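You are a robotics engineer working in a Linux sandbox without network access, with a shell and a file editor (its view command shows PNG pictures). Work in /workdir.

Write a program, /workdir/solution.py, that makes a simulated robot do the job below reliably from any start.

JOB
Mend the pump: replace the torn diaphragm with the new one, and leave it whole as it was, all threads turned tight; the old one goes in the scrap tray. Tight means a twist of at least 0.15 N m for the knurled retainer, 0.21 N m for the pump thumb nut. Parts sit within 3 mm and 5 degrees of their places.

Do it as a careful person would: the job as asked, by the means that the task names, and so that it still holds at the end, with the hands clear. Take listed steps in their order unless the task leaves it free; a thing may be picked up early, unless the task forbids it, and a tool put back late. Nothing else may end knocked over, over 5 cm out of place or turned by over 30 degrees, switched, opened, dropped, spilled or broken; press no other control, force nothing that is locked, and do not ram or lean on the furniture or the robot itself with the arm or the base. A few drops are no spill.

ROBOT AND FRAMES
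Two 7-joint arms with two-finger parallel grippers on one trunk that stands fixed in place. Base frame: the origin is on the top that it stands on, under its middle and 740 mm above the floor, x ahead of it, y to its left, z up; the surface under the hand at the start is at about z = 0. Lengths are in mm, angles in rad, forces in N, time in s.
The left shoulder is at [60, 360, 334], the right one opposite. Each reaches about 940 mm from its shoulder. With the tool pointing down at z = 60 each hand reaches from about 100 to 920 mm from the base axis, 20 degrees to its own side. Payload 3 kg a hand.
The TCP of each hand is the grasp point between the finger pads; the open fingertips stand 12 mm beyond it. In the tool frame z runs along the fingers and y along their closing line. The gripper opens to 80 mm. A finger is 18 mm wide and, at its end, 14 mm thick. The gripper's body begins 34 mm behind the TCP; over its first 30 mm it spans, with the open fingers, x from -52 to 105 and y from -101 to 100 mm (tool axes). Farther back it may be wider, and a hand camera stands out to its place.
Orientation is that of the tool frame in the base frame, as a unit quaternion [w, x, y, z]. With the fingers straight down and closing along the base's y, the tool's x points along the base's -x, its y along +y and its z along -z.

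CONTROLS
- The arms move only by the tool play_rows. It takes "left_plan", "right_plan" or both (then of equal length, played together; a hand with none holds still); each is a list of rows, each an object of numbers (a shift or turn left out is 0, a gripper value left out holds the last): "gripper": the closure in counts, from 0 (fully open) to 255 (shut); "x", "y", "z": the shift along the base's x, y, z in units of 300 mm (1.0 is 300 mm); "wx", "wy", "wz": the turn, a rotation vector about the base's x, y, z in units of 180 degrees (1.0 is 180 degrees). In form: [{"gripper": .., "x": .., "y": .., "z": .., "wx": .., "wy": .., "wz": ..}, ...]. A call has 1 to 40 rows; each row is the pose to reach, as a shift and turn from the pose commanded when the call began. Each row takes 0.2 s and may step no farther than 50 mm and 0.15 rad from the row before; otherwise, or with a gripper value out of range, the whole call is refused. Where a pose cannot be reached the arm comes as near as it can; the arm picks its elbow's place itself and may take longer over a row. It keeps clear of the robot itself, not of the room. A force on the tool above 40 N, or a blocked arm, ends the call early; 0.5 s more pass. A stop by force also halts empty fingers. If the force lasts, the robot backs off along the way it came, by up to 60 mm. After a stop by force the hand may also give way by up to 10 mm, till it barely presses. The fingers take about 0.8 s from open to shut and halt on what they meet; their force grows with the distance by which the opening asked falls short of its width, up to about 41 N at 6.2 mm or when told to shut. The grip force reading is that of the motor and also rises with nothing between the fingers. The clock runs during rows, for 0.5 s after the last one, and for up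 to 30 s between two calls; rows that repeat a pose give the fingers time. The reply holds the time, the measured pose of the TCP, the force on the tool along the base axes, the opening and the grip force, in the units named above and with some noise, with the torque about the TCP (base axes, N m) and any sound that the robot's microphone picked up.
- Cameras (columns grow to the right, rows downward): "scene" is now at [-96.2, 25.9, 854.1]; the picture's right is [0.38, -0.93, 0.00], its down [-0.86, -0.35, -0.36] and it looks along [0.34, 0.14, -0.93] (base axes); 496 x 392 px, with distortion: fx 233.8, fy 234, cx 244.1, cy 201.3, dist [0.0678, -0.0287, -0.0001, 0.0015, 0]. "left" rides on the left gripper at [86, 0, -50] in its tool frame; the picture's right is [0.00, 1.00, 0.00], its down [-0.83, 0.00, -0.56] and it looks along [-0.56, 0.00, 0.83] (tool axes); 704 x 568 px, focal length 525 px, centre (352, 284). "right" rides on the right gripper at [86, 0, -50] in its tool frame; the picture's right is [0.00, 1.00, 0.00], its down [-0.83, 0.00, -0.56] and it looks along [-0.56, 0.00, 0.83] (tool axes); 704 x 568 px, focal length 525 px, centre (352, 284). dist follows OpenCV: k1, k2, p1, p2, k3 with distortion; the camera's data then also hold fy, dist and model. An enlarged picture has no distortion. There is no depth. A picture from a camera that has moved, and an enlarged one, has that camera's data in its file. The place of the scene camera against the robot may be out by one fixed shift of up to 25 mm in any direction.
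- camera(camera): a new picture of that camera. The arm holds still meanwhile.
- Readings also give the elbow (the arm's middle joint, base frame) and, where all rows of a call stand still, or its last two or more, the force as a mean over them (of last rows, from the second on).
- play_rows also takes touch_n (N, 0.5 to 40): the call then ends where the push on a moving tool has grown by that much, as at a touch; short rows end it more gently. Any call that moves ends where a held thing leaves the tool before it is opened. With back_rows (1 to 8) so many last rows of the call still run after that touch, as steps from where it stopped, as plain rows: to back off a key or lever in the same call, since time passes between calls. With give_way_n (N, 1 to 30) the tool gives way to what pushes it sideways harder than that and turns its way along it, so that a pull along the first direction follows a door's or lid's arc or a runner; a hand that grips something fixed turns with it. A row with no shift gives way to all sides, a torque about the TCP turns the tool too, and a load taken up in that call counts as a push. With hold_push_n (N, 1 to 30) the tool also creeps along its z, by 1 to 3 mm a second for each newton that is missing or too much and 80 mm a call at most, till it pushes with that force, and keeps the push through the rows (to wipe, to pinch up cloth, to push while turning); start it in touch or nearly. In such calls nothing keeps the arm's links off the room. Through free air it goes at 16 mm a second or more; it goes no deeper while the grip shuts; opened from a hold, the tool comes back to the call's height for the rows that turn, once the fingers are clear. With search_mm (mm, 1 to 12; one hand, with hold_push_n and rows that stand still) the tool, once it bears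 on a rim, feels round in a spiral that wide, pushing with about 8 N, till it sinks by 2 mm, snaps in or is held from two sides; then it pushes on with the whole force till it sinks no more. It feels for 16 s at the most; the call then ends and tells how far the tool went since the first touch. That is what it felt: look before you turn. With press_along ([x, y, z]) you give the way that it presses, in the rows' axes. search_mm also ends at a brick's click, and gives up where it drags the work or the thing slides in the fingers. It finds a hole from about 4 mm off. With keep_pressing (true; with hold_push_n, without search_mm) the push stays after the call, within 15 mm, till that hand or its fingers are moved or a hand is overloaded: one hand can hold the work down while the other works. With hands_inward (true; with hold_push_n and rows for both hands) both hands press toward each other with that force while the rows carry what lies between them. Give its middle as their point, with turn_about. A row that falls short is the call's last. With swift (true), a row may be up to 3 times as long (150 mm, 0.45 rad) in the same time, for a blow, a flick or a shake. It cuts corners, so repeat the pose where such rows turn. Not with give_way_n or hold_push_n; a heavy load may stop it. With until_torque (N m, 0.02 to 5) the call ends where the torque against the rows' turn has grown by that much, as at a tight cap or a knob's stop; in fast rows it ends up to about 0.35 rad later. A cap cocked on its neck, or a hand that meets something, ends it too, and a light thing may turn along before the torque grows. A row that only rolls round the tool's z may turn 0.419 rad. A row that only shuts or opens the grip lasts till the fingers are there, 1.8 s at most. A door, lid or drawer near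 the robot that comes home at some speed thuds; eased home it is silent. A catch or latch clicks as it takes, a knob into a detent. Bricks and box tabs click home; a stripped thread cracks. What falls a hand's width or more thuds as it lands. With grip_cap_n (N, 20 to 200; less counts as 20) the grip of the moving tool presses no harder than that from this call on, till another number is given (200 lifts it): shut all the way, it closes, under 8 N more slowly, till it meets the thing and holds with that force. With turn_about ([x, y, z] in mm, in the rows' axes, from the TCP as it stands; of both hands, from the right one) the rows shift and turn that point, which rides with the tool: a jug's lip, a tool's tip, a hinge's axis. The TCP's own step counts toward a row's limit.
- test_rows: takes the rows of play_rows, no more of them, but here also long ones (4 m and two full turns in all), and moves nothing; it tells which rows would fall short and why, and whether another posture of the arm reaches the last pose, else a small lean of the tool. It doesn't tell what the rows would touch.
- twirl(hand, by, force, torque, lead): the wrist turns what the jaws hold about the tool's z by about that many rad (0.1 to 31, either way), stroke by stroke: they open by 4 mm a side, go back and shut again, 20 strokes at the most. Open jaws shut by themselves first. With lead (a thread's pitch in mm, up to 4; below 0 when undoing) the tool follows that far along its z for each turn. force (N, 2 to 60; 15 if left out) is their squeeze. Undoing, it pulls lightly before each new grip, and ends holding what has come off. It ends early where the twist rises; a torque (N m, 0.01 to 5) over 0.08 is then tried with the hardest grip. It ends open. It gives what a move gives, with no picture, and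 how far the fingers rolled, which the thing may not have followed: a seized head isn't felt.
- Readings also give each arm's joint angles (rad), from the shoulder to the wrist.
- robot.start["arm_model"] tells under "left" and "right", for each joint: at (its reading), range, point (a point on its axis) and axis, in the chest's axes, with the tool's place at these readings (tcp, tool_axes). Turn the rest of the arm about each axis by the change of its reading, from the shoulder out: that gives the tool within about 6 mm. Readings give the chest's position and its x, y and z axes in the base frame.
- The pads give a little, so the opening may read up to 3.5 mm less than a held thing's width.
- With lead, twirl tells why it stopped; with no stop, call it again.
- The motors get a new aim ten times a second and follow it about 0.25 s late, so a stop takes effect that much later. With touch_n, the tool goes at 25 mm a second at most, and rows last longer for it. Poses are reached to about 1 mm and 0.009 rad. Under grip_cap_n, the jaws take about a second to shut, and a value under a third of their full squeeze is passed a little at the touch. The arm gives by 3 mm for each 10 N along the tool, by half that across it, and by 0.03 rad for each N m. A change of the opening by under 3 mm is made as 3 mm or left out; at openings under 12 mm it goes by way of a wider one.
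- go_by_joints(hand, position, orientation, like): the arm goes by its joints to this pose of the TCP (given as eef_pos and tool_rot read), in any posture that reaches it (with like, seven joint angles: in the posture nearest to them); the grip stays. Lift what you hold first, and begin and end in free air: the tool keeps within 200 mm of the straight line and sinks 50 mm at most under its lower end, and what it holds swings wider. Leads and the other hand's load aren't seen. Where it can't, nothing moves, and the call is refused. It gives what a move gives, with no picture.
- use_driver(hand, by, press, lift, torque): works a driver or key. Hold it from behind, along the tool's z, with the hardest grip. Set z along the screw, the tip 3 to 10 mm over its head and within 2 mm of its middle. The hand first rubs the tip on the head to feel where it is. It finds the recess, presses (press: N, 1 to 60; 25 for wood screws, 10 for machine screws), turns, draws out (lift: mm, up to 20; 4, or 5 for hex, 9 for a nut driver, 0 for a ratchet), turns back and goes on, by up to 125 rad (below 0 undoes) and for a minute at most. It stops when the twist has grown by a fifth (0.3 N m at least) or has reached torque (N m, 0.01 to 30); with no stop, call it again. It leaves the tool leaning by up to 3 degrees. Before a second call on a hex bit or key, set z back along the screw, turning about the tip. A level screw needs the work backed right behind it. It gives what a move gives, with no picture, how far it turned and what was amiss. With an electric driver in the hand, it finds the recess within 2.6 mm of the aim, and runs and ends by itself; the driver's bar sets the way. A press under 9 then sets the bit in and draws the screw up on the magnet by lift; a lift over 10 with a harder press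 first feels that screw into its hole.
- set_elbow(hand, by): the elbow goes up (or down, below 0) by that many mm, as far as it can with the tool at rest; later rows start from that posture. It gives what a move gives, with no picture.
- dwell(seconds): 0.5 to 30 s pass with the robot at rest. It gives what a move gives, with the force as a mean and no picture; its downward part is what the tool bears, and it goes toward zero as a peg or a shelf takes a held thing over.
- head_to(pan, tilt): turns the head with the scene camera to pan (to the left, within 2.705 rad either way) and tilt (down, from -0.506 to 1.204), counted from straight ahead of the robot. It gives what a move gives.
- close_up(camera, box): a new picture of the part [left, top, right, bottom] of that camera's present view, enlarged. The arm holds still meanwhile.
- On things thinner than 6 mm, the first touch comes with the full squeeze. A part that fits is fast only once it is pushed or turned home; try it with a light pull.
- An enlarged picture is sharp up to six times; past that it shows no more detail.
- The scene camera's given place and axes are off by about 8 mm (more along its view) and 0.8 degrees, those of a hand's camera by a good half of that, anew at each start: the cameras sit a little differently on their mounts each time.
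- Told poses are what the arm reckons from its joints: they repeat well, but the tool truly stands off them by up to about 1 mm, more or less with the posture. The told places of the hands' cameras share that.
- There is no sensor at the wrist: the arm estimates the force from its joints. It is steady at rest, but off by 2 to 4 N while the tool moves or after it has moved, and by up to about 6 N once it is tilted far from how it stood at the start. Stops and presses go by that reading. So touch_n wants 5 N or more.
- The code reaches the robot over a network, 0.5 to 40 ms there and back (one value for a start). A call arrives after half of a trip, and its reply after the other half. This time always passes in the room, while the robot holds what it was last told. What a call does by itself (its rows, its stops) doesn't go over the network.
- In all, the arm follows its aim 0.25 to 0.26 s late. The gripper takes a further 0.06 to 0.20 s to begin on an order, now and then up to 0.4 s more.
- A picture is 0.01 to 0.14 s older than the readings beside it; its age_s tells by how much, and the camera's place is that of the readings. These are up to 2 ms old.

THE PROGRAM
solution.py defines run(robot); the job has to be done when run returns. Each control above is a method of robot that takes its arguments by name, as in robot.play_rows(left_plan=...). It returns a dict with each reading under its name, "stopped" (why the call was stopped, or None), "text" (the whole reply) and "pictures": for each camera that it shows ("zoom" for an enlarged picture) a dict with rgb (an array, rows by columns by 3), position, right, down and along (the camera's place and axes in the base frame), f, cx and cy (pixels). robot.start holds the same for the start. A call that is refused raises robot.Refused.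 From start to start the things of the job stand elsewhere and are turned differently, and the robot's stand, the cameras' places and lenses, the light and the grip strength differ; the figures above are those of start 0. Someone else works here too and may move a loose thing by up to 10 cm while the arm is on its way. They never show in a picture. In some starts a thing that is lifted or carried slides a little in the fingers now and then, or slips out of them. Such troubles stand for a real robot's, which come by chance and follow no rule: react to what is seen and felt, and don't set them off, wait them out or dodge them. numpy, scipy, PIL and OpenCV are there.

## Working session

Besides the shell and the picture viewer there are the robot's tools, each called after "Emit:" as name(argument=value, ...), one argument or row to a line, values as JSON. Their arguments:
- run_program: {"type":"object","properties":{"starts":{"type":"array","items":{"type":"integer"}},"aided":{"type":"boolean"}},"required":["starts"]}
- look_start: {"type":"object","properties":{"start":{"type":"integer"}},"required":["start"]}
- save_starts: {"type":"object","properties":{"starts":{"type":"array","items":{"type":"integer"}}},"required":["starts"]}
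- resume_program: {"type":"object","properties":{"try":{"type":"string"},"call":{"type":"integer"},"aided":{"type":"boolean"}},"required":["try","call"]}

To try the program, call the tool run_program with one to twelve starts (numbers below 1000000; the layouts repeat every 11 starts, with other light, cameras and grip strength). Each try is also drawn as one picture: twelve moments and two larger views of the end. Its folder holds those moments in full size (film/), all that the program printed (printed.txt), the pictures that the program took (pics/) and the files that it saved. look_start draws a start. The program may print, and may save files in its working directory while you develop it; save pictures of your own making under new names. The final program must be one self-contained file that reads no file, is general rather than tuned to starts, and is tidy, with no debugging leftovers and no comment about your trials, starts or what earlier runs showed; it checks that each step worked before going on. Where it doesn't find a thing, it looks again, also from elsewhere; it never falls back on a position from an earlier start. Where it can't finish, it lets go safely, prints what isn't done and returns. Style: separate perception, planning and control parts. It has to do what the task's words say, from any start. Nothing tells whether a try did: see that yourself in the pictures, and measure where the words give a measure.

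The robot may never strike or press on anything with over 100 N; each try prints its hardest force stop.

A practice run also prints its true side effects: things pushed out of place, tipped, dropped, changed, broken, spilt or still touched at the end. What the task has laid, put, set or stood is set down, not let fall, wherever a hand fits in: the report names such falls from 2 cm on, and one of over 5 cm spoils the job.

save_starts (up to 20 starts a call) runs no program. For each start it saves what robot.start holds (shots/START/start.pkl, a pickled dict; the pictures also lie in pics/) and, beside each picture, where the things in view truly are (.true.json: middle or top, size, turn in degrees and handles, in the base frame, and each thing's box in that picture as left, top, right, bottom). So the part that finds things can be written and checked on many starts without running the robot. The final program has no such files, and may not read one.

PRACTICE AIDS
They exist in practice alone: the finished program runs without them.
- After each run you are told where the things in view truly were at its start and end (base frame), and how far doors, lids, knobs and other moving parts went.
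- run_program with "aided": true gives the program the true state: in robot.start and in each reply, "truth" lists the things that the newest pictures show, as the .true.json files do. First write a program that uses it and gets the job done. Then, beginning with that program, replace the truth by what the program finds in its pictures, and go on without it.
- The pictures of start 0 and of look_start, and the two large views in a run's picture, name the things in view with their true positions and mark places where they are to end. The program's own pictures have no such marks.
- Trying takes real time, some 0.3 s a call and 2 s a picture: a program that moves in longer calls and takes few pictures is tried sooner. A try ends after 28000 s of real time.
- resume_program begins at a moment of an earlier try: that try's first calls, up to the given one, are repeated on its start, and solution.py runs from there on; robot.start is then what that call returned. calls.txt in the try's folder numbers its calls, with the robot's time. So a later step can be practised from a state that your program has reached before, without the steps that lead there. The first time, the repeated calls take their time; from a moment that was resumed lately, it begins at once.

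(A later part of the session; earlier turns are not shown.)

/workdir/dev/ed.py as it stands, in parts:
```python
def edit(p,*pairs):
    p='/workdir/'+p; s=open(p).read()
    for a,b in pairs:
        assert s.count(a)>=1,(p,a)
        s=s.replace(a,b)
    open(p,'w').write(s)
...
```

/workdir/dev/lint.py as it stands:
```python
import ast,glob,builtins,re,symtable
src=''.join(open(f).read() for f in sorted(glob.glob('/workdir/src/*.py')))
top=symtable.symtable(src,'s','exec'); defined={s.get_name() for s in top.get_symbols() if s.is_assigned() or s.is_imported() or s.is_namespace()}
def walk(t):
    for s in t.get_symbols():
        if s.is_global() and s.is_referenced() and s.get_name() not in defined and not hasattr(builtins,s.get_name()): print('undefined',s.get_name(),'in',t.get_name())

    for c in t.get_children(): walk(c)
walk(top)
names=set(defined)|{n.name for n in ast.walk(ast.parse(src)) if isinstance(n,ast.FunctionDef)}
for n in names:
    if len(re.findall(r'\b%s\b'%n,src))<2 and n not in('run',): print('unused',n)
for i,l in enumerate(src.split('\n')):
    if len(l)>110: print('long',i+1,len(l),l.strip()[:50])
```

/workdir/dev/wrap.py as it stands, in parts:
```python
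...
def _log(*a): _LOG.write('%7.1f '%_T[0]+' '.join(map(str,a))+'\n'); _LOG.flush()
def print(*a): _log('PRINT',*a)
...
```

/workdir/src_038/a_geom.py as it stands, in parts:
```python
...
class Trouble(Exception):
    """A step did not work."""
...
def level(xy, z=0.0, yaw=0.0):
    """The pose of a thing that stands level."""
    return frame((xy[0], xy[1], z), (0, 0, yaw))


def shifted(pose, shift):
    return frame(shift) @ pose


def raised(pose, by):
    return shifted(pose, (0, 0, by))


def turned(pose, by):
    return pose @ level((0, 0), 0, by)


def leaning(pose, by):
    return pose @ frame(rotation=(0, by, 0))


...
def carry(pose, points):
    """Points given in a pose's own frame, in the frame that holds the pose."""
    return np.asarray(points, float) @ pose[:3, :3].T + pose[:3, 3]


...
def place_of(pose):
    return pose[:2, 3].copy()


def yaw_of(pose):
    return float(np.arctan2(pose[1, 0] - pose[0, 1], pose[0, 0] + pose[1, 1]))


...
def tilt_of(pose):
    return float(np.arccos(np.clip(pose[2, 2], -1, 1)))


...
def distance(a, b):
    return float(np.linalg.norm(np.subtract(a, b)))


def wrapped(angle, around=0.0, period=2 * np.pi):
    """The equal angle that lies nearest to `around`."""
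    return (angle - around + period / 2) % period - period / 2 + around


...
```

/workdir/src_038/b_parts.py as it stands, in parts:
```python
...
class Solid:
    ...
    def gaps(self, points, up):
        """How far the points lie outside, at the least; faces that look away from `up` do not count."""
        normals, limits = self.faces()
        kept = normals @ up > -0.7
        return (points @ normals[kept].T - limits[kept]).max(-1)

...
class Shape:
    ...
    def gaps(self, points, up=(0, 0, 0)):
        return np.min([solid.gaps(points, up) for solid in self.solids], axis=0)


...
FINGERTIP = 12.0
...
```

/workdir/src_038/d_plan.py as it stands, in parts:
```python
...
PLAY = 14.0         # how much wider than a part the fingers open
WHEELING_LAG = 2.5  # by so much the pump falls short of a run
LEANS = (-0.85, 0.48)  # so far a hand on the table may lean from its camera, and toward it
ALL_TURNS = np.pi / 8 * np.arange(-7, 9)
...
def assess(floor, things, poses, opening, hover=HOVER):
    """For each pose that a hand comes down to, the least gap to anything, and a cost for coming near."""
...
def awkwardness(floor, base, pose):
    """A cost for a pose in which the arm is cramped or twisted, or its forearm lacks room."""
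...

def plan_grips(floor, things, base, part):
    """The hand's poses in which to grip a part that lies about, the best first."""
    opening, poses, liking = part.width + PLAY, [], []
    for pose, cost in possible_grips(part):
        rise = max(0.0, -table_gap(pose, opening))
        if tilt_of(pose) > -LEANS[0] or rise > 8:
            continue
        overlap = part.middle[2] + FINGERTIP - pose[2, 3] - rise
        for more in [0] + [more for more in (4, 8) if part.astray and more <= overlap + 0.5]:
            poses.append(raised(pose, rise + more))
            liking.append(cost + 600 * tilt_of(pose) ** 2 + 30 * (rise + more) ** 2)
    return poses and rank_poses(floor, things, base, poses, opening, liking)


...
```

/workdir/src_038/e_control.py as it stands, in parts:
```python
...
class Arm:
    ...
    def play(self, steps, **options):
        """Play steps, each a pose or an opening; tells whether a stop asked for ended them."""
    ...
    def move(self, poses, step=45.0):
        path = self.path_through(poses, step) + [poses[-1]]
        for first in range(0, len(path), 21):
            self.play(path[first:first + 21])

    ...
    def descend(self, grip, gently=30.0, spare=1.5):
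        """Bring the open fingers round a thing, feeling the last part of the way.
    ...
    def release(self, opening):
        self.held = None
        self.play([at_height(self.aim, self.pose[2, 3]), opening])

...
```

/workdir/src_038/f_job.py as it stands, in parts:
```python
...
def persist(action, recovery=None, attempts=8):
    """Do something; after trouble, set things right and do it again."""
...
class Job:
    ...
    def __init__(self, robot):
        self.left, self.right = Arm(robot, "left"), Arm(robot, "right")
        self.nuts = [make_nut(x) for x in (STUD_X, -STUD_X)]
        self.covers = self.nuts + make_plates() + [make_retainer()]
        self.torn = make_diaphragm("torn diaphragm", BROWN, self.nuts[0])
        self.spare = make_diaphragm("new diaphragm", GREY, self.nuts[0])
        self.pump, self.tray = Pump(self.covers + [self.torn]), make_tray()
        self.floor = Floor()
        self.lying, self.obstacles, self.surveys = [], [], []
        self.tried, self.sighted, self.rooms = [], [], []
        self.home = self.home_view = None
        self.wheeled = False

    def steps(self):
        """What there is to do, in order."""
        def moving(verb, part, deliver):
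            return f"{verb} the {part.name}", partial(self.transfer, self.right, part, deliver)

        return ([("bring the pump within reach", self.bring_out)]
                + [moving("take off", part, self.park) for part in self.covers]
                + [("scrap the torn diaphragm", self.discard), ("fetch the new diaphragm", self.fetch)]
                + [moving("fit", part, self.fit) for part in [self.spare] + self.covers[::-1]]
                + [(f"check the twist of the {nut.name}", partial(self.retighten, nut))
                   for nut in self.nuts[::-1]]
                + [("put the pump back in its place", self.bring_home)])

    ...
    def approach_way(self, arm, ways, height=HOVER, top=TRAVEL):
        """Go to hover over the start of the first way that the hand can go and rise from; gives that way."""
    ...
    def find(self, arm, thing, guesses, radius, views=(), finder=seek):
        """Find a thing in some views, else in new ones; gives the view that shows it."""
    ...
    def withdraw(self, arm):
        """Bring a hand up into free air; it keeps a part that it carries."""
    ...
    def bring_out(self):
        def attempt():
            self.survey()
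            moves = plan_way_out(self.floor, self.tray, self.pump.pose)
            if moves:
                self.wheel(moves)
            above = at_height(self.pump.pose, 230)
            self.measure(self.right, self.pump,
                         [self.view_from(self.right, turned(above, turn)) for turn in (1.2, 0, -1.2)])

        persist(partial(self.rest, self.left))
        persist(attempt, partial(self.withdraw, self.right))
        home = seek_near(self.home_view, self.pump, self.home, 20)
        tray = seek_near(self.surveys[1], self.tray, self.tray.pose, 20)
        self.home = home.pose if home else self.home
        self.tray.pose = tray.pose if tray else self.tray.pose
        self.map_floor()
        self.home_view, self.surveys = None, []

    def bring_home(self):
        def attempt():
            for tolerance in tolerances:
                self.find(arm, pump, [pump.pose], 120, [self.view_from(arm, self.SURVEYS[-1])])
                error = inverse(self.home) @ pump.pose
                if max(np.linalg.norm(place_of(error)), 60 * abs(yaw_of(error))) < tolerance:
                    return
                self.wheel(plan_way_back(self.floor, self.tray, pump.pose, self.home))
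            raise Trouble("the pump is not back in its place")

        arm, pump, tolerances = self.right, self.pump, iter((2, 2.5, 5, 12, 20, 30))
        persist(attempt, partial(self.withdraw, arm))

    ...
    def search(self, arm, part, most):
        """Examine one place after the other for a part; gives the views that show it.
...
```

```bash
cd /workdir; sed -n '521,760p' src/f_job.py; grep -n "def make_tray" -A16 src/b_parts.py; grep -n "^class Thing" -A42 src/b_parts.py; grep -n "def plan_scrapping" -A14 src/d_plan.py
```

```text
    # Putting the pump together

    def fit(self, arm, part):
        pump, seat = self.pump, self.pump.seat_of(part)

        def entry(offset):
            return shifted(at_height(seat, part.pin), (*offset, 0)) @ inverse(arm.hold)

        for offset in np.vstack([(0, 0), circle(1.4, corners=6)[[0, 3, 1, 4, 2, 5]]]):
            if angle_between(np.eye(4), arm.hold) > 0.1 or abs(arm.hold[0, 3]) > 8:
                raise Trouble(f"the {part.name} is held askew")
            self.travel(arm, raised(entry(offset), 14))
            if part.period:
                view = self.see_hold(arm)
                if part.dropped and is_upside_down(view, part, view.hand @ arm.hold):
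                    self.turn_over(arm, part)
                    raise Trouble(f"the {part.name} had to be turned over")
            if Spanner(arm, part, seat).start(entry(offset)) if part.thread else slip_on(arm, entry(offset)):
                break
        else:
            raise Trouble(f"the {part.name} does not go on")
        if part.thread:
            arm.held = None
            pump.assemble(pump.parts + [part])
            Spanner(arm, part, seat).do_up()
        else:
            self.push_home(arm, part, seat)
            pump.assemble(pump.parts + [part])
        self.inspect(part)

    def see_hold(self, arm):
        view, plate = arm.look(), arm.held
        hold = in_hand(view, plate, arm.hold)
        if hold is None or tilt_of(hold) > 0.1:
            raise Trouble(f"the {plate.name} has shifted in the fingers")
        arm.hold = hold
        return view

    def go_to_room(self, arm, hands):
        """Go over a place with room for some poses of the hand against a plate; gives the plate's pose.

        Places that have served before come last.
        """
        spots = plan_room(self.floor, self.things(), arm.base, hands)
        for spot in sorted(spots, key=lambda spot: is_among(spot, self.rooms, 45)):
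            poses = [spot @ hand for hand in hands]
            with suppress(Unreachable):
                self.travel(arm, raised(poses[0], 40), poses + [at_height(poses[-1], TRAVEL)], tries=2)
                self.rooms.append(spot)
                return spot
        raise Lost(f"there is no room to turn the {arm.held.name} over")

    def turn_over(self, arm, plate):
        """Lay a plate down, take it by one end, stand it on the other and let it tip over."""
        spot = self.go_to_room(arm, [inverse(arm.hold), BY_END])
        self.lay(arm, plate, spot @ inverse(arm.hold), 0)
        arm.move([raised(arm.aim, 45), raised(spot @ BY_END, 45)])
        self.lift(arm, plate, spot @ BY_END, 15)
        spot = self.go_to_room(arm, [on_end(plate)])
        self.lay(arm, plate, spot @ on_end(plate), 0)
        plate.pose = spot
        arm.move([raised(arm.aim, 60)], 8.0)
        self.travel(arm, level(place_of(spot), TRAVEL, -np.pi / 2))

    def push_home(self, arm, part, seat):
        """Slide a part that is over its pins down to its seat, and let go."""
        arm.move([at_height(seat @ inverse(arm.hold), arm.aim[2, 3])])
        for _ in range(3):
            goal = (seat @ inverse(arm.hold))[2, 3]
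            if not arm.lower(at_height(arm.aim, goal - 5), touch=12.0):
                raise Trouble(f"nothing bears the {part.name}")
            if part.period:
                self.see_hold(arm)
            short = (arm.pose @ arm.hold)[2, 3] - seat[2, 3]
            if short < (2.0 if part.period else 8.0):
                part.pose = seat
                return arm.release(part.width + PLAY)
            arm.rub(0.8)
        raise Trouble(f"the {part.name} sticks on its way down")

    def inspect(self, part):
        arm = self.right
        arm.move([raised(arm.aim, 30), hovering(grip_on_pump(self.pump, part))])
        view = arm.look()
        self.expect(view, self.pump)
        if not on_pump(view, self.pump, part, seated=True):
            raise Trouble(f"the {part.name} does not sit in its place")

    def retighten(self, nut):
        def attempt():
            self.approach(arm, [grip_on_pump(pump, nut)])
            self.expect(arm.look(), pump)
            arm.descend(grip_on_pump(pump, nut))
            Spanner(arm, nut, pump.seat_of(nut)).do_up()
            self.inspect(nut)

        arm, pump = self.right, self.pump
        persist(attempt, partial(self.review_pump, nut), attempts=4)

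    def finish(self):
        """Lay down what is still held, and bring both hands clear."""
        for arm in (self.left, self.right):
            with suppress(Trouble, Lost):
                self.withdraw(arm)
                if arm.held:
                    self.park(arm, arm.held)
            with suppress(Trouble, Lost):
                self.rest(arm)


def run(robot):
    job = Job(robot)
    steps = job.steps()
    for index, (_, step) in enumerate(steps):
        try:
            step()
        except Lost as reason:
            print(f"Giving up: {reason}.  Not done: {'; '.join(name for name, _ in steps[index:])}.")
            break
    else:
        print("The pump is mended.")
    job.finish()
240:def make_tray():
241-    walls = Shape([Solid(box(-65, 65, -65, 65), 0, TRAY_FLOOR)] + walls_round(122, 130, 130, 35))
242-    return Thing("scrap tray", Shape([Solid(rounded(130, 130, 10), 0, 35)]), RED, np.pi / 2, walls=walls)
243-
244-
245-class Pump(Thing):
246-    """The pump's body with the parts that are on it; x points from the stack to the motor."""
247-    BASE = box(-65, 155, -55, 55)
248-    SOLE = Shape([Solid(BASE, 0, 6)]).points[:160:2]
249-    TAIL = np.array([-61.0, 0.0, 0.0])
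250-    MOTOR_GRIP, MOTOR_WIDTH = level((125, 0), 38), 54.6
251-    NOOKS = lifted([(0, 0), (100, 45), (100, -45), (95, 0), (10, 50), (10, -50), (-75, 0)], 0)
252-    BODY = Shape([Solid(BASE, 0, 6),
253-                  Solid(box(-58, 58, -32, 32), 6, 66, False),
254-                  Solid(circle(22), 66, 78),
255-                  Solid(circle(2.5, corners=12), 78, SCREW_TOP, False)]
256-                 + [Solid(box(58, 146, -y, y), 38 - z, 38 + z, False)
116:class Thing:
117-    """`period` is the turn after which it looks the same: 0 if it is round.
118-
119-    A hollow thing has `walls`, which a hand has to keep clear of instead of its shape.
120-    """
121-    name: str
122-    shape: Shape
123-    colour: tuple
124-    period: float
125-    pose: np.ndarray = None
126-    walls: Shape = None
127-
128-    def gaps(self, points, from_above=False):
129-        """How far the points lie outside; for what comes from above, all under the thing is inside."""
130-        up = from_above * self.pose[2, :3]
131-        return (self.walls or self.shape).gaps(carry(inverse(self.pose), points), up)
132-
133-    def holds(self, point):
134-        return self.shape.gaps(carry(inverse(self.pose), point)) < 0
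135-
136-    def shows(self, points, eye):
137-        """Which points can be seen past this thing."""
138-        own = inverse(self.pose)
139-        return (self.walls or self.shape).shown(carry(own, points), carry(own, eye))
140-
141-
142-@dataclass
143-class Thread:
144-    """Of its `length` in turns, the part is screwed on by `turns`.
145-
146-    `sweep` is the turn that the hand has room for, `torque` what counts as tight (N m).
147-    """
148-    pitch: float
149-    length: float
150-    turns: float
151-    sweep: float
152-    torque: float
153-
154-
155-@dataclass(eq=False)
156-class Part(Thing):
157-    """A part of the pump.
158-
385:def plan_scrapping(floor, things, base, tray, hold):
386-    """The hand's poses that lay a held diaphragm in the tray, leaning where the arm needs it."""
387-    outward = bearing(place_of(tray.pose) - base)
388-    place = place_of(tray.pose) + 12 * heading(outward)
389-    choices = [(turn, lean) for turn in np.linspace(-1.6, 1.6, 9) for lean in (0, 0.12, 0.24, 0.36)]
390-    poses = []
391-    for turn, lean in choices:
392-        pose = leaning(level(place, 0, outward + np.pi + turn), -lean)
393-        fingers, palm, rim = (carry(pose, points)[:, 2].min() for points in
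394-                              (finger_points(60), palm_points(), carry(hold, lifted(circle(26), 0))))
395-        poses.append(raised(pose, max(TRAY_FLOOR + 2.5 - min(fingers, rim), tray.shape.top + 3 - palm)))
396-    liking = [20 * abs(turn) + 300 * lean for turn, lean in choices]
397-    return rank_poses(floor, things, base, poses, 60, liking)
398-
399-
```

```bash
cd /workdir; sed -n '1,235p' src/e_control.py; grep -n "def wheel_pump" -A25 src/e_control.py
```

```text
# --------------------------------------------------------------------------------------------
# Control
# --------------------------------------------------------------------------------------------

class Arm:
    """An arm with its hand and camera.

    `pose` is the hand's pose as measured, `aim` as commanded; `hold` is the pose of the `held`
    part in the hand's frame.
    """
    TOOL = frame(rotation=(np.pi, 0, 0))
    SQUEEZE = 8.0
    MIDDLE_ROLL = -0.785
    PLAIN = np.array([0.6, -0.1, 0, 2.0, 0, 1.24, MIDDLE_ROLL])
    STRETCHED = np.array([-0.9, -0.25, 0, 2.77, 0, 0.62, 0])
    FOLDED = np.array([-1.45, 0.2, 0.7, 2.63, 2.72, -0.38, 0.5])

    def __init__(self, robot, side):
        self.robot, self.side, self.base = robot, side, BASES[side]
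        self.model, self.chest = robot.start["arm_model"][side], robot.start["chest position"]
        self.eye = Eye()
        self.held = self.hold = None
        self.sign = 1 if side == "right" else -1
        self.folding, self.opening_asked = 0.0, 80.0
        self._read(robot.start)
        self.aim = self.pose

    def _read(self, reply):
        tool = Rotation.from_quat(np.roll(reply[f"{self.side}_tool_rot"], -1))
        self.pose = frame(reply[f"{self.side}_eef_pos"], tool.as_rotvec()) @ self.TOOL
        self.clock, self.opening = reply["t"], reply[f"{self.side}_opening"]
        self.twist = reply[f"{self.side}_torque"][2]
        _, _, self.swivel, _, self.wring, _, self.roll = reply[f"{self.side}_joint angles"]

    def _order(self, control, **arguments):
        """Call a control that moves the arm; gives why it ended early, or None."""
        try:
            reply = control(**arguments)
        except self.robot.Refused as refusal:
            raise Unreachable(f"the robot refused: {refusal}") from refusal
        self._read(reply)
        return reply["stopped"] or ("out of reach" if "out of reach" in reply["text"] else None)

    def _rows(self, steps):
        rows, row, turn = [], {}, np.zeros(3)
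        for step in steps:
            if np.isscalar(step):
                self.opening_asked = step
                row = dict(row, gripper=float(np.clip(255 * (1 - step / 80), 0, 255)))
            else:
                shift, turn = step[:3, 3] - self.aim[:3, 3], turn_between(self.aim, step, near=turn)
                row = dict(zip(("x", "y", "z", "wx", "wy", "wz"),
                               np.r_[shift / 300, turn / np.pi].tolist()))
            rows.append(row)
        return {f"{self.side}_plan": rows}

    def _check_hold(self):
        if self.held and self.opening < self.opening_asked + self.SQUEEZE / 2:
            part, self.held = self.held, None
            part.pose, part.dropped = level(place_of(self.pose), 0, yaw_of(self.pose @ self.hold)), True
            raise Trouble(f"the {part.name} slipped out of the fingers")

    def look(self):
        picture = self.robot.camera(camera=self.side)["pictures"][self.side]
        return View(picture, self.eye, self.pose, self.opening)

    def play(self, steps, **options):
        """Play steps, each a pose or an opening; tells whether a stop asked for ended them."""
        end = ([self.aim] + [step for step in steps if not np.isscalar(step)])[-1]
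        stop = self._order(self.robot.play_rows, **self._rows(steps), **options)
        if stop:
            end = at_height(end, self.pose[2, 3]) if "row's line" in stop else self.pose
        self.aim = end
        self._check_hold()
        if stop and "asked" not in stop:
            kind = Unreachable if stop == "out of reach" else Trouble
            raise kind(f"the {self.side} arm did not get there: {stop}")
        return bool(stop)

    def path_through(self, poses, step=45.0, turn_step=0.14):
        """Small steps from the aim on through some poses, turning the way that the wrist can."""
        path, start, spare = [], self.aim, self.sign * (self.roll - self.MIDDLE_ROLL)
        for end in poses:
            spare += wrapped(bearing(place_of(end) - self.base) - bearing(place_of(start) - self.base))
            turn = wrapped(yaw_of(end) - yaw_of(start), spare)
            spare -= turn
            shift, lean = end[:3, 3] - start[:3, 3], lean_of(start)
            tip = lean_of(end) - lean
            stride = step if end[2, 3] > TRAVEL - 1 else min(step, 20.0)
            count = int(np.ceil(max(np.linalg.norm(shift) / stride, 1e-6,
                                    (abs(turn) + np.linalg.norm(tip)) / turn_step)))
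            path += [turned(frame(start[:3, 3] + k * shift, lean + k * tip), yaw_of(start) + k * turn)
                     for k in np.arange(1, count + 1) / count]
            start = end
        return path

    def reaches(self, poses):
        rows = self._rows(self.path_through(poses, 120.0, 0.6))
        try:
            return "every row is in reach" in self.robot.test_rows(**rows)["text"]
        except self.robot.Refused:
            return False

    def move(self, poses, step=45.0):
        path = self.path_through(poses, step) + [poses[-1]]
        for first in range(0, len(path), 21):
            self.play(path[first:first + 21])

    def rise(self, height):
        """Go up to a height, and away from the base if the arm has no room to go straight."""
        goal = at_height(self.aim, height)
        if not self.held and not self.reaches([raised(self.aim, 15)]):
            goal = shifted(goal, (*(60 * heading(bearing(place_of(goal) - self.base))), 0))
        self.move([goal], 15.0)

    def settle(self):
        """In free air, take a share of what is between aim and pose for an error of the aim."""
        error = inverse(self.aim) @ self.pose
        self.aim = self.aim @ frame(0.25 * error[:3, 3], turn_between(np.eye(4), error) * (0.25, 0.25, 0.6))

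    def _yields(self, by):
        """Push down or pull up lightly; tells whether the hand went along."""
        start = self.pose[2, 3]
        self.play([at_height(self.aim, start + by)])
        return (self.pose[2, 3] - start) / by > 0.5

    def pulls_free(self):
        return self._yields(3.0)

    def lower(self, goal, touch=7.0):
        """Go down gently, as far as to a pose at the most; tells whether something bears the hand."""
        while self.aim[2, 3] > goal[2, 3] + 0.01:
            if self.play(self.path_through([goal], 2.0)[:40], touch_n=touch) and not self._yields(-2.0):
                return True
        return self.pose[2, 3] - self.aim[2, 3] > 1.5

    def rub(self, radius):
        """Circle and twist a little, so that a part that bears on a pin's tip finds its way on."""
        centre = self.aim
        self.play([shifted(centre, (x, y, 0)) for x, y in circle(radius, corners=8)[np.r_[0:8, 0]]]
                  + [turned(centre, turn) for turn in (0.015, 0.015, -0.015, -0.015, 0)])

    def descend(self, grip, gently=30.0, spare=1.5):
        """Bring the open fingers round a thing, feeling the last part of the way.

        They may end `spare` mm short.
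        """
        self.move([hovering(grip, gently)])
        if self.lower(grip, touch=9.0):
            if self.pose[2, 3] > grip[2, 3] + spare:
                self.move([hovering(self.aim, 15)])
                raise Trouble("the fingers met something on their way down")
            self.play([at_height(self.aim, self.pose[2, 3] + 0.5)])

    def expect_width(self, least, most=None):
        if not least - 2.5 < self.opening < (most or least) + 2.5:
            raise Trouble(f"the fingers shut to {self.opening:.0f} mm, not {least:.0f} mm")

    def grasp(self, least, most=None):
        self.play([least - self.SQUEEZE])
        self.expect_width(least, most)

    def is_square_to(self, part):
        return abs(self.pose[:3, 1] @ part.pose[:3, 2]) < 0.1

    def take(self, part):
        """Note that the fingers hold a part; they have drawn it to the middle between them."""
        hold = inverse(self.pose) @ part.pose
        if self.is_square_to(part):
            lean = pitch_of(hold) if tilt_of(hold) > 0.04 else 0.0
            backward = part.period > 0 and hold[0, 0] < 0
            hold = turned(frame(hold[:3, 3] * (1, 0, 1), (0, lean, 0)), np.pi * backward)
        self.held, self.hold = part, hold

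    def release(self, opening):
        self.held = None
        self.play([at_height(self.aim, self.pose[2, 3]), opening])

    def raise_elbow(self, by):
        self._order(self.robot.set_elbow, hand=self.side, by=by)

    def pose_at(self, joints):
        """The hand's pose at some joint angles."""
        model, pose = self.model, frame(self.chest)
        for point, axis, angle in zip(model["point"], model["axis"], joints - model["at"]):
            pose = pose @ frame(point, np.multiply(axis, angle)) @ frame(np.negative(point))
        axes = Rotation.from_matrix(np.transpose(model["tool_axes"]))
        return pose @ frame(model["tcp"], axes.as_rotvec()) @ self.TOOL

    def take_posture(self, joints):
        tool = self.pose_at(joints) @ self.TOOL
        turn = np.roll(Rotation.from_matrix(tool[:3, :3]).as_quat(), 1)
        stop = self._order(self.robot.go_by_joints, hand=self.side, like=joints.tolist(),
                           position=tool[:3, 3].tolist(), orientation=turn.tolist())
        self.aim = self.pose
        self._check_hold()
        if stop:
            raise Trouble(f"the {self.side} arm did not change its posture: {stop}")

    def straighten(self):
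        """Bring back an elbow that has wandered to one side."""
        if not self.held and 0.35 < abs(self.swivel) < 1.5:
            self.raise_elbow(150)

    def unwind(self):
        """Get out of a contorted posture, high over the table."""
        if abs(self.swivel) > 1.6 or abs(self.wring) > 1.9:
            joints = self.PLAIN * (self.sign, 1, 1, 1, 1, 1, 1)
            plain = self.pose_at(joints)
            up = at_height(self.aim, plain[2, 3])
            way = next(filter(self.reaches, ([up, plain], [up], [at_height(up, OVERHEAD - 20)])), None)
            if way:
                self.move(way)
                with suppress(Unreachable):
                    self.take_posture(joints)

    def fold(self, shares):
        """Go by shares of the way to a posture with the wrist turned over, for things close by."""
        for self.folding in shares:
            self.take_posture(self.STRETCHED + self.folding * (self.FOLDED - self.STRETCHED))


class Spanner:
    """Turns a part on its thread, stroke by stroke, with the hand of an arm."""

    def __init__(self, arm, part, seat):
        self.arm, self.part, self.thread, self.seat = arm, part, part.thread, seat

    def _grip(self, turn):
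        """The hand's pose on the part as it now stands, turned from where doing up begins."""
        rise = self.thread.pitch * np.clip(self.thread.length - self.thread.turns, 0, self.thread.length)
        height = max(self.part.lowest, self.seat[2, 3] + rise + self.part.grip)
        return at_height(turned(self.seat, turn), height)

    def _roll(self, start, by, lead=True, step=0.38):
320:def wheel_pump(arm, pump, moves):
321-    """Lift the pump's end by the motor, which the fingers hold, and move it like a barrow."""
322-    path = wheeling_path(pump.pose, moves)
323-    hands = [raised(pose @ Pump.MOTOR_GRIP, 12) for pose in path]
324-    try:
325-        arm.move(hands[:1], 4.0)
326-        arm.move(hands[1:])
327-        arm.expect_width(Pump.MOTOR_WIDTH)
328-    finally:
329-        arm.move([at_height(arm.aim, Pump.MOTOR_GRIP[2, 3])], 4.0)
330-        arm.release(80)
331-        pump.pose = at_height(arm.aim @ inverse(Pump.MOTOR_GRIP), 0)
332-
333-
```

```bash
cd /workdir; python3 - <<'E'
import glob,re,os
import numpy as np
for f in sorted(glob.glob('runs/*/log.txt')):
    tr=[]
    for l in open(f):
        m=re.search(r'^\s*([\d.]+)\s+(find|expect) scrap tray \[([-\d.]+) ([-\d.]+)',l)
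        if m: tr.append((float(m[1]),float(m[3]),float(m[4])))
    if len(tr)>1:
        a=np.array(tr); d=np.linalg.norm(np.diff(a[:,1:],axis=0),axis=1)
        if d.max()>18: print(f,[(tuple(a[i]),tuple(a[i+1])) for i in np.where(d>18)[0]])
E
grep -l "scrap tray is not as" runs/*/printed.txt; grep -c . /dev/null
```

```text
runs/024_start3/log.txt [((np.float64(9.7), np.float64(137.1), np.float64(-118.3)), (np.float64(70.0), np.float64(126.9), np.float64(-135.1)))]
runs/038_start124/log.txt [((np.float64(9.3), np.float64(130.5), np.float64(-129.3)), (np.float64(381.4), np.float64(76.5), np.float64(-160.9)))]
runs/038_start126/log.txt [((np.float64(519.2), np.float64(141.6), np.float64(-71.0)), (np.float64(604.7), np.float64(133.3), np.float64(54.4)))]
0
```

```bash
cd /workdir; python3 - <<'E'
exec(open('dev/ed.py').read())
edit('src/d_plan.py',
('''def plan_grips(floor, things, base, part):
''','''def straddles(things, pose, opening):
    """Whether the wall of a hollow thing stands between the open fingers."""
    between = carry(pose, [(0, y, 2 - FINGERTIP) for y in np.arange(-opening / 2, opening / 2, 2)])
    return any(thing.gaps(between).min() < 0 for thing in things if thing.walls)


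def plan_grips(floor, things, base, part):
'''),
('''            liking.append(cost + 600 * tilt_of(pose) ** 2 + 30 * (rise + more) ** 2)
''','''            liking.append(cost + 600 * tilt_of(pose) ** 2 + 30 * (rise + more) ** 2
                          + 6000 * (part.astray and straddles(things, poses[-1], opening)))
'''),
('''def plan_scrapping(floor, things, base, tray, hold):
''','''def plan_drags(floor, things, base, tray, goal):
    """Ways for a hand that pinches the tray's wall to draw it to a pose, the best first."""
    def cost(way):
        return (assess(floor, things, way, TRAY_OPENING)[1].sum() + 300 * tilt_of(way[0])
                + sum(awkwardness(floor, base, pose) for pose in way))

    grips = [level((0, 0), 0, side) @ leaning(level((slide, 63), 30, turn), lean)
             for side, slide, turn, lean in product(ALL_TURNS[3::4], (0, -35, 35), (0, np.pi),
                                                    (0, 0.25, -0.25, -0.5))]
    return sorted(([tray.pose @ grip, raised(goal @ grip, 2)] for grip in grips), key=cost)


def plan_scrapping(floor, things, base, tray, hold):
'''),
('''WHEELING_LAG = 2.5''','''TRAY_OPENING = 30.0  # and how wide round the tray's wall
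WHEELING_LAG = 2.5'''))
edit('src/f_job.py',
('''        self.home = self.home_view = None
''','''        self.home = self.home_view = self.tray_home = None
'''),
('''        self.tray.pose = tray.pose if tray else self.tray.pose
''','''        self.tray_home = self.tray.pose = tray.pose if tray else self.tray.pose
'''),
('''    def bring_home(self):
        def attempt():
''','''    def put_back_tray(self):
        """If the tray has been knocked aside, draw it back by its wall."""
        def twist():
            return wrapped(yaw_of(home) - yaw_of(tray.pose), period=tray.period)

        def check():
            if distance(place_of(tray.pose), place_of(home)) > 30 or abs(twist()) > 0.35:
                raise Trouble("the scrap tray has been knocked aside")

        def drag():
            self.withdraw(arm)
            self.find(arm, tray, [tray.pose], 120)
            goal = level(place_of(home), 0, yaw_of(tray.pose) + twist())
            things = [thing for thing in self.things() if thing is not tray and thing is not self.torn]
            start, end = self.approach_way(arm, plan_drags(self.floor, things, arm.base, tray, goal))
            arm.play([TRAY_OPENING])
            arm.descend(start, 45)
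            arm.play([0.0])
            arm.move([end], 5.0)
            arm.release(TRAY_OPENING)
            self.withdraw(arm)
            self.find(arm, tray, [goal], 120)

        arm, tray, home = self.right, self.tray, self.tray_home
        try:
            persist(check, drag, attempts=4)
        except Lost as reason:
            print(f"Not done: the scrap tray is not back in its place ({reason}).")
            self.withdraw(arm)

    def bring_home(self):
        def attempt():
'''),
('''                + [("put the pump back in its place", self.bring_home)])''',
'''                + [("see that the tray is in its place", self.put_back_tray),
                   ("put the pump back in its place", self.bring_home)])'''))
E
python3 dev/lint.py; cat dev/build.py | head -60; ls dev; grep -n "def wrapped" -A4 src/a_geom.py; grep -n "Trouble\b.*:$\|^class Lost\|^class Unre" src/*.py | head -5
```

```text
# build.py final | dev [until=N] [resume=runs/X/ckNN_C.bin] [extra=file] [skip=1,2]
import sys,glob,base64,re
src=''.join(open(f).read() for f in sorted(glob.glob('/workdir/src/*.py')))
if sys.argv[1]=='dev':
    o=dict(a.split('=') for a in sys.argv[2:]); res=None
    if 'resume' in o:
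        i,c=re.search(r'ck(\d+)_(\d+)',o['resume']).groups(); res=(int(i),int(c),base64.b64encode(open(o['resume'],'rb').read()).decode()); print('resume step',i,'call',c)
    src+=open('/workdir/dev/wrap.py').read()+'_UNTIL=%s\n_SKIP=[%s]\n_RESUME=%r\n'%(o.get('until',99),o.get('skip',''),res)
    if 'extra' in o: src+=open(o['extra']).read()
open('/workdir/solution.py','w').write(src); compile(src,'s','exec'); print(len(src),'bytes')
base.py
build.py
dims.py
drops.py
e19.py
e22.py
ed.py
ev.sh
exp.py
fmap.py
kin.py
lg.sh
lint.py
mock.py
mock2.py
model21.py
mount8.pkl
off.py
post.py
solution_031.py
solution_036.py
st.py
sum.sh
tf.py
tile.py
tn.py
tw.py
tz.py
w.sh
worlds.pkl
wrap.py
x_drop.py
x_drop2.py
x_drop3.py
x_drop4.py
x_drop5.py
x_stat.py
x_tq.py
x_turn.py
121:def wrapped(angle, around=0.0, period=2 * np.pi):
122-    """The equal angle that lies nearest to `around`."""
123-    return (angle - around + period / 2) % period - period / 2 + around
124-
125-
src/a_geom.py:18:class Trouble(Exception):
src/a_geom.py:22:class Unreachable(Trouble):
src/a_geom.py:26:class Lost(Exception):
src/f_job.py:15:        except Trouble as trouble:
src/f_job.py:655:            with suppress(Trouble, Lost):
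```

```bash
cd /workdir; python3 - <<'E'
exec(open('dev/ed.py').read())
edit('src/f_job.py',
('''({reason}).")
            self.withdraw(arm)
''','''({reason}).")
            with suppress(Trouble):
                self.withdraw(arm)
'''))
E
grep -n "def run" -A45 dev/wrap.py; cat dev/x_drop5.py | head -30
```

```text
78:def run(robot):
79-    robot=_Robot(robot)
80-    if _RESUME: job=_load(robot,_RESUME[2]); _N[0]=_RESUME[1]
81-    else: job=Job(robot)
82-    steps=job.steps()
83-    try:
84-        for i,(name,step) in enumerate(steps):
85-            if _RESUME and i<_RESUME[0] or i in _SKIP: continue
86-            if i>=_UNTIL: break
87-            _log('STEP',i,name,'cpu %.0f'%_time.process_time())
88-            if i: _save(job,i)
89-            step()
90-        else: print('The pump is mended.')
91-        _EXTRA(job)
92-    except Lost as e: print('Giving up at',i,name,e)
93-    except Exception: print(_tb.format_exc()); return
94-    if _UNTIL>50: job.finish()
95-    _log('END cpu %.0f'%_time.process_time())
96-def _EXTRA(job): pass

# ---- forced drops (development only) ----
_HOMES=[(192,208),(133,185),(154,139),(195,177),(151,214),(173,218),(178,190),(154,195),(229,124),(210,159),(211,327)]
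_S={'n':0}; _WATCH=[None,None]; _TMAX=1120
def _var(job):
    k=int(np.argmin([distance(place_of(job.home),h) for h in _HOMES]))
    return k,('A' if k in (1,7,9) else 'C' if k in (0,2,5) else 'B')
def _let(arm,part):
    _log('DROP',part.name,np.round(arm.aim[:3,3])); _WATCH[:]=[part,None]
    arm.release(part.width+6); arm.play([arm.aim]*3); part.pose=level(place_of(arm.pose),0,yaw_of(arm.pose)); part.dropped=True
    raise Trouble('forced slip')
_park0=Job.park
def _park(s,arm,part):
    k,v=_var(s)
    if part.name=='retainer' and v=='A' and not _S['n']:
        _S['n']=1; pose=raised(s.covers[5].pose,16+17); s.travel(arm,raised(pose,60)); arm.move([pose]); _let(arm,part)
    if part.name=='retainer' and v=='C' and _S['n']<3 and tilt_of(arm.hold)<0.35:
        _S['n']+=1; p=carry(s.pump.pose,(95,-50,0)); pose=leaning(level(p,110,-1.57),-0.7 if _S['n']%2 else 0.45); s.travel(arm,at_height(pose,190)); arm.move([at_height(pose,130)]); _let(arm,part)
    if part.name=='retainer' and v=='C' and tilt_of(arm.hold)>0.35: _S['n']=9
    if arm is s.left and v=='B' and not _S['n']:
        _S['n']=1; s.travel(arm,s.CROSSING)
        x,y,z={3:(350,150,300),4:(262,-8,202),6:(330,200,335),8:(300,-60,185),10:(300,60,185)}[k]
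        s.travel(arm,level((x,y),z,np.pi)); _let(arm,part)
    return _park0(s,arm,part)
Job.park=_park
_look0=Arm.look
def _look(s):
    v=_look0(s); p=_WATCH[0]
    if p is not None:
        t=str([(t.get('centre'),t.get('yaw'),t.get('tilt'),t.get('foot_top_z')) for t in _TRUTH.get(_NAMES.get(p.name,p.name),[])])
```

```bash
cd /workdir; cat > dev/x_tray.py <<'E'

def _EXTRA(job):
    home=job.tray_home
    k=int(abs(job.home[0,3]*7))%3
    s,t=[((-52,-28,0),0.2),((45,-40,0),-0.45),((-35,30,0),0.4)][k]
    _log('TRAY to',s,t)
    job.tray_home=turned(shifted(home,s),t); job.put_back_tray()
    _log('TRAY back')
    job.tray_home=home; job.put_back_tray()
    _log('TRAY done')
E
python3 dev/lint.py; python3 dev/build.py dev until=1 extra=dev/x_tray.py
```

```text
113664 bytes
```

Emit:
run_program(
  starts=[0,3,5,8],
  aided=true,
)

```text
start 0: the program ran to its end; ended at 135 s after 81 calls; force stops 0; side effects: none; picture: runs/039_start0/film.png
truly, at the start (base frame, mm): pump body middle [163.0, 174.0, 71.0], turned -131.0 degrees; chamber plate middle [192.0, 208.0, 90.0], turned -131.0 degrees; head gasket middle [192.0, 208.0, 109.0], turned -131.0 degrees; pump head middle [185.0, 214.0, 121.0], turned -131.0 degrees; pump thumb nut middle [221.0, 241.0, 139.0], turned -131.0 degrees; pump thumb nut middle [163.0, 175.0, 139.0], turned -131.0 degrees; pump scrap top [162.0, -61.0, 4.0], turned -120.0 degrees; pump leaflet middle [444.0, 209.0, 133.0], turned -76.0 degrees
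truly, at the end (base frame, mm): pump body middle [257.0, 111.0, 71.0], turned -80.0 degrees; chamber plate middle [249.0, 156.0, 90.0], turned -80.0 degrees; valve plate middle [249.0, 156.0, 102.0], turned -80.0 degrees; head gasket middle [249.0, 156.0, 109.0], turned -80.0 degrees; pump head middle [239.0, 154.0, 121.0], turned -80.0 degrees; pump thumb nut middle [242.0, 199.0, 139.0], turned -80.0 degrees; pump thumb nut middle [257.0, 112.0, 139.0], turned -80.0 degrees; pump scrap top [160.0, -61.0, 4.0], turned -120.0 degrees; scrap tray middle [160.0, -61.0, 18.0], turned -120.0 degrees; red hose plug middle [354.0, 742.0, 15.0], turned -180.0 degrees; blue hose plug middle [388.0, 742.0, 15.0], turned -177.0 degrees; blue hose plug middle [426.0, 742.0, 15.0], turned -179.0 degrees; green hose plug middle [460.0, 742.0, 15.0], turned -179.0 degrees; green hose plug middle [498.0, 742.0, 15.0], turned 0.0 degrees; sensor hose board middle [362.0, 815.0, 4.0], turned -90.0 degrees; red hose middle [335.0, 834.0, 11.0]

start 3: the program ran to its end; ended at 131 s after 75 calls; force stops 0; side effects: none; picture: runs/039_start3/film.png
truly, at the start (base frame, mm): pump body middle [226.0, 144.0, 71.0], turned -47.0 degrees; new diaphragm middle [234.0, 503.0, 22.0], turned -76.0 degrees; chamber plate middle [195.0, 177.0, 90.0], turned -47.0 degrees; valve plate middle [195.0, 177.0, 102.0], turned -47.0 degrees; head gasket middle [195.0, 177.0, 109.0], turned -47.0 degrees; pump head middle [188.0, 170.0, 121.0], turned -47.0 degrees; pump thumb nut middle [165.0, 209.0, 139.0], turned -47.0 degrees; pump thumb nut middle [225.0, 145.0, 139.0], turned -47.0 degrees; pump scrap top [129.0, -132.0, 4.0], turned -97.0 degrees; pump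 leaflet middle [505.0, 194.0, 133.0], turned -94.0 degrees; blue hose plug middle [388.0, 692.0, 15.0], turned -177.0 degrees; blue hose plug middle [426.0, 692.0, 15.0], turned -179.0 degrees; green hose plug middle [460.0, 692.0, 15.0], turned -179.0 degrees; green hose plug middle [498.0, 692.0, 15.0], turned 0.0 degrees; spares board middle [190.0, 534.0, 14.0], turned -76.0 degrees
truly, at the end (base frame, mm): pump body middle [238.0, 68.0, 71.0], turned -61.0 degrees; new diaphragm middle [234.0, 503.0, 22.0], turned -76.0 degrees; chamber plate middle [216.0, 107.0, 90.0], turned -61.0 degrees; valve plate middle [216.0, 107.0, 102.0], turned -61.0 degrees; head gasket middle [216.0, 107.0, 109.0], turned -61.0 degrees; pump head middle [208.0, 102.0, 121.0], turned -61.0 degrees; pump thumb nut middle [195.0, 145.0, 139.0], turned -61.0 degrees; pump thumb nut middle [238.0, 68.0, 139.0], turned -61.0 degrees; pump scrap top [132.0, -132.0, 4.0], turned -97.0 degrees; scrap tray middle [132.0, -132.0, 18.0], turned -97.0 degrees; blue hose plug middle [388.0, 692.0, 15.0], turned -177.0 degrees; blue hose plug middle [426.0, 692.0, 15.0], turned -179.0 degrees; green hose plug middle [460.0, 692.0, 15.0], turned -179.0 degrees; spares board middle [190.0, 534.0, 14.0], turned -76.0 degrees; sensor hose board middle [362.0, 766.0, 4.0], turned -90.0 degrees; green hose plug middle [498.0, 692.0, 15.0], turned 0.0 degrees

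start 5: the program ran to its end; ended at 136 s after 81 calls; force stops 0; side effects: none; picture: runs/039_start5/film.png
truly, at the start (base frame, mm): pump body middle [161.0, 175.0, 71.0], turned -106.0 degrees; new diaphragm middle [232.0, 508.0, 22.0], turned -86.0 degrees; chamber plate middle [173.0, 218.0, 90.0], turned -106.0 degrees; head gasket middle [173.0, 218.0, 109.0], turned -106.0 degrees; pump head middle [164.0, 221.0, 121.0], turned -106.0 degrees; pump thumb nut middle [186.0, 260.0, 139.0], turned -106.0 degrees; pump thumb nut middle [161.0, 176.0, 139.0], turned -106.0 degrees; pump scrap top [144.0, -67.0, 4.0], turned -100.0 degrees; pump leaflet middle [443.0, 269.0, 133.0], turned -84.0 degrees
truly, at the end (base frame, mm): pump body middle [263.0, 68.0, 71.0], turned -71.0 degrees; chamber plate middle [248.0, 111.0, 90.0], turned -71.0 degrees; valve plate middle [248.0, 111.0, 102.0], turned -71.0 degrees; head gasket middle [248.0, 111.0, 109.0], turned -71.0 degrees; pump head middle [239.0, 108.0, 121.0], turned -71.0 degrees; pump thumb nut middle [234.0, 153.0, 139.0], turned -71.0 degrees; pump thumb nut middle [262.0, 69.0, 139.0], turned -71.0 degrees; pump scrap top [143.0, -68.0, 4.0], turned -101.0 degrees; scrap tray middle [143.0, -68.0, 18.0], turned -101.0 degrees; red hose plug middle [316.0, 742.0, 15.0], turned 0.0 degrees; red hose plug middle [354.0, 742.0, 15.0], turned -180.0 degrees; yellow hose plug middle [282.0, 742.0, 15.0], turned -178.0 degrees; blue hose plug middle [388.0, 742.0, 15.0], turned -177.0 degrees; yellow hose plug middle [244.0, 742.0, 15.0], turned -179.0 degrees; blue hose plug middle [426.0, 742.0, 15.0], turned -179.0 degrees; spares board middle [194.0, 546.0, 14.0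], turned -86.0 degrees

start 8: the program ran to its end; ended at 109 s after 63 calls; force stops 0; side effects: none; picture: runs/039_start8/film.png
truly, at the start (base frame, mm): pump body middle [235.0, 79.0, 71.0], turned -83.0 degrees; new diaphragm middle [208.0, 511.0, 22.0], turned -66.0 degrees; chamber plate middle [229.0, 124.0, 90.0], turned -83.0 degrees; valve plate middle [229.0, 124.0, 102.0], turned -83.0 degrees; head gasket middle [229.0, 124.0, 109.0], turned -83.0 degrees; pump head middle [219.0, 122.0, 121.0], turned -83.0 degrees; pump thumb nut middle [224.0, 167.0, 139.0], turned -83.0 degrees; pump thumb nut middle [235.0, 80.0, 139.0], turned -83.0 degrees; pump leaflet middle [498.0, 214.0, 133.0], turned -78.0 degrees
truly, at the end (base frame, mm): pump body middle [235.0, 79.0, 71.0], turned -83.0 degrees; new diaphragm middle [208.0, 511.0, 22.0], turned -66.0 degrees; chamber plate middle [229.0, 124.0, 90.0], turned -83.0 degrees; valve plate middle [229.0, 124.0, 102.0], turned -83.0 degrees; head gasket middle [229.0, 124.0, 109.0], turned -83.0 degrees; pump head middle [219.0, 122.0, 121.0], turned -83.0 degrees; pump thumb nut middle [224.0, 167.0, 139.0], turned -83.0 degrees; pump thumb nut middle [235.0, 80.0, 139.0], turned -83.0 degrees; pump scrap top [126.0, -140.0, 4.0], turned -90.0 degrees; scrap tray middle [126.0, -140.0, 18.0], turned -90.0 degrees; red hose plug middle [316.0, 692.0, 15.0], turned 0.0 degrees; red hose plug middle [354.0, 692.0, 15.0], turned -180.0 degrees; yellow hose plug middle [282.0, 692.0, 15.0], turned -178.0 degrees; blue hose plug middle [388.0, 692.0, 15.0], turned -177.0 degrees; yellow hose plug middle [244.0, 692.0, 15.0], turned -179.0 degrees; blue hose plug middle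 [426.0, 692.0, 15.0], turned -179.0 degrees
```

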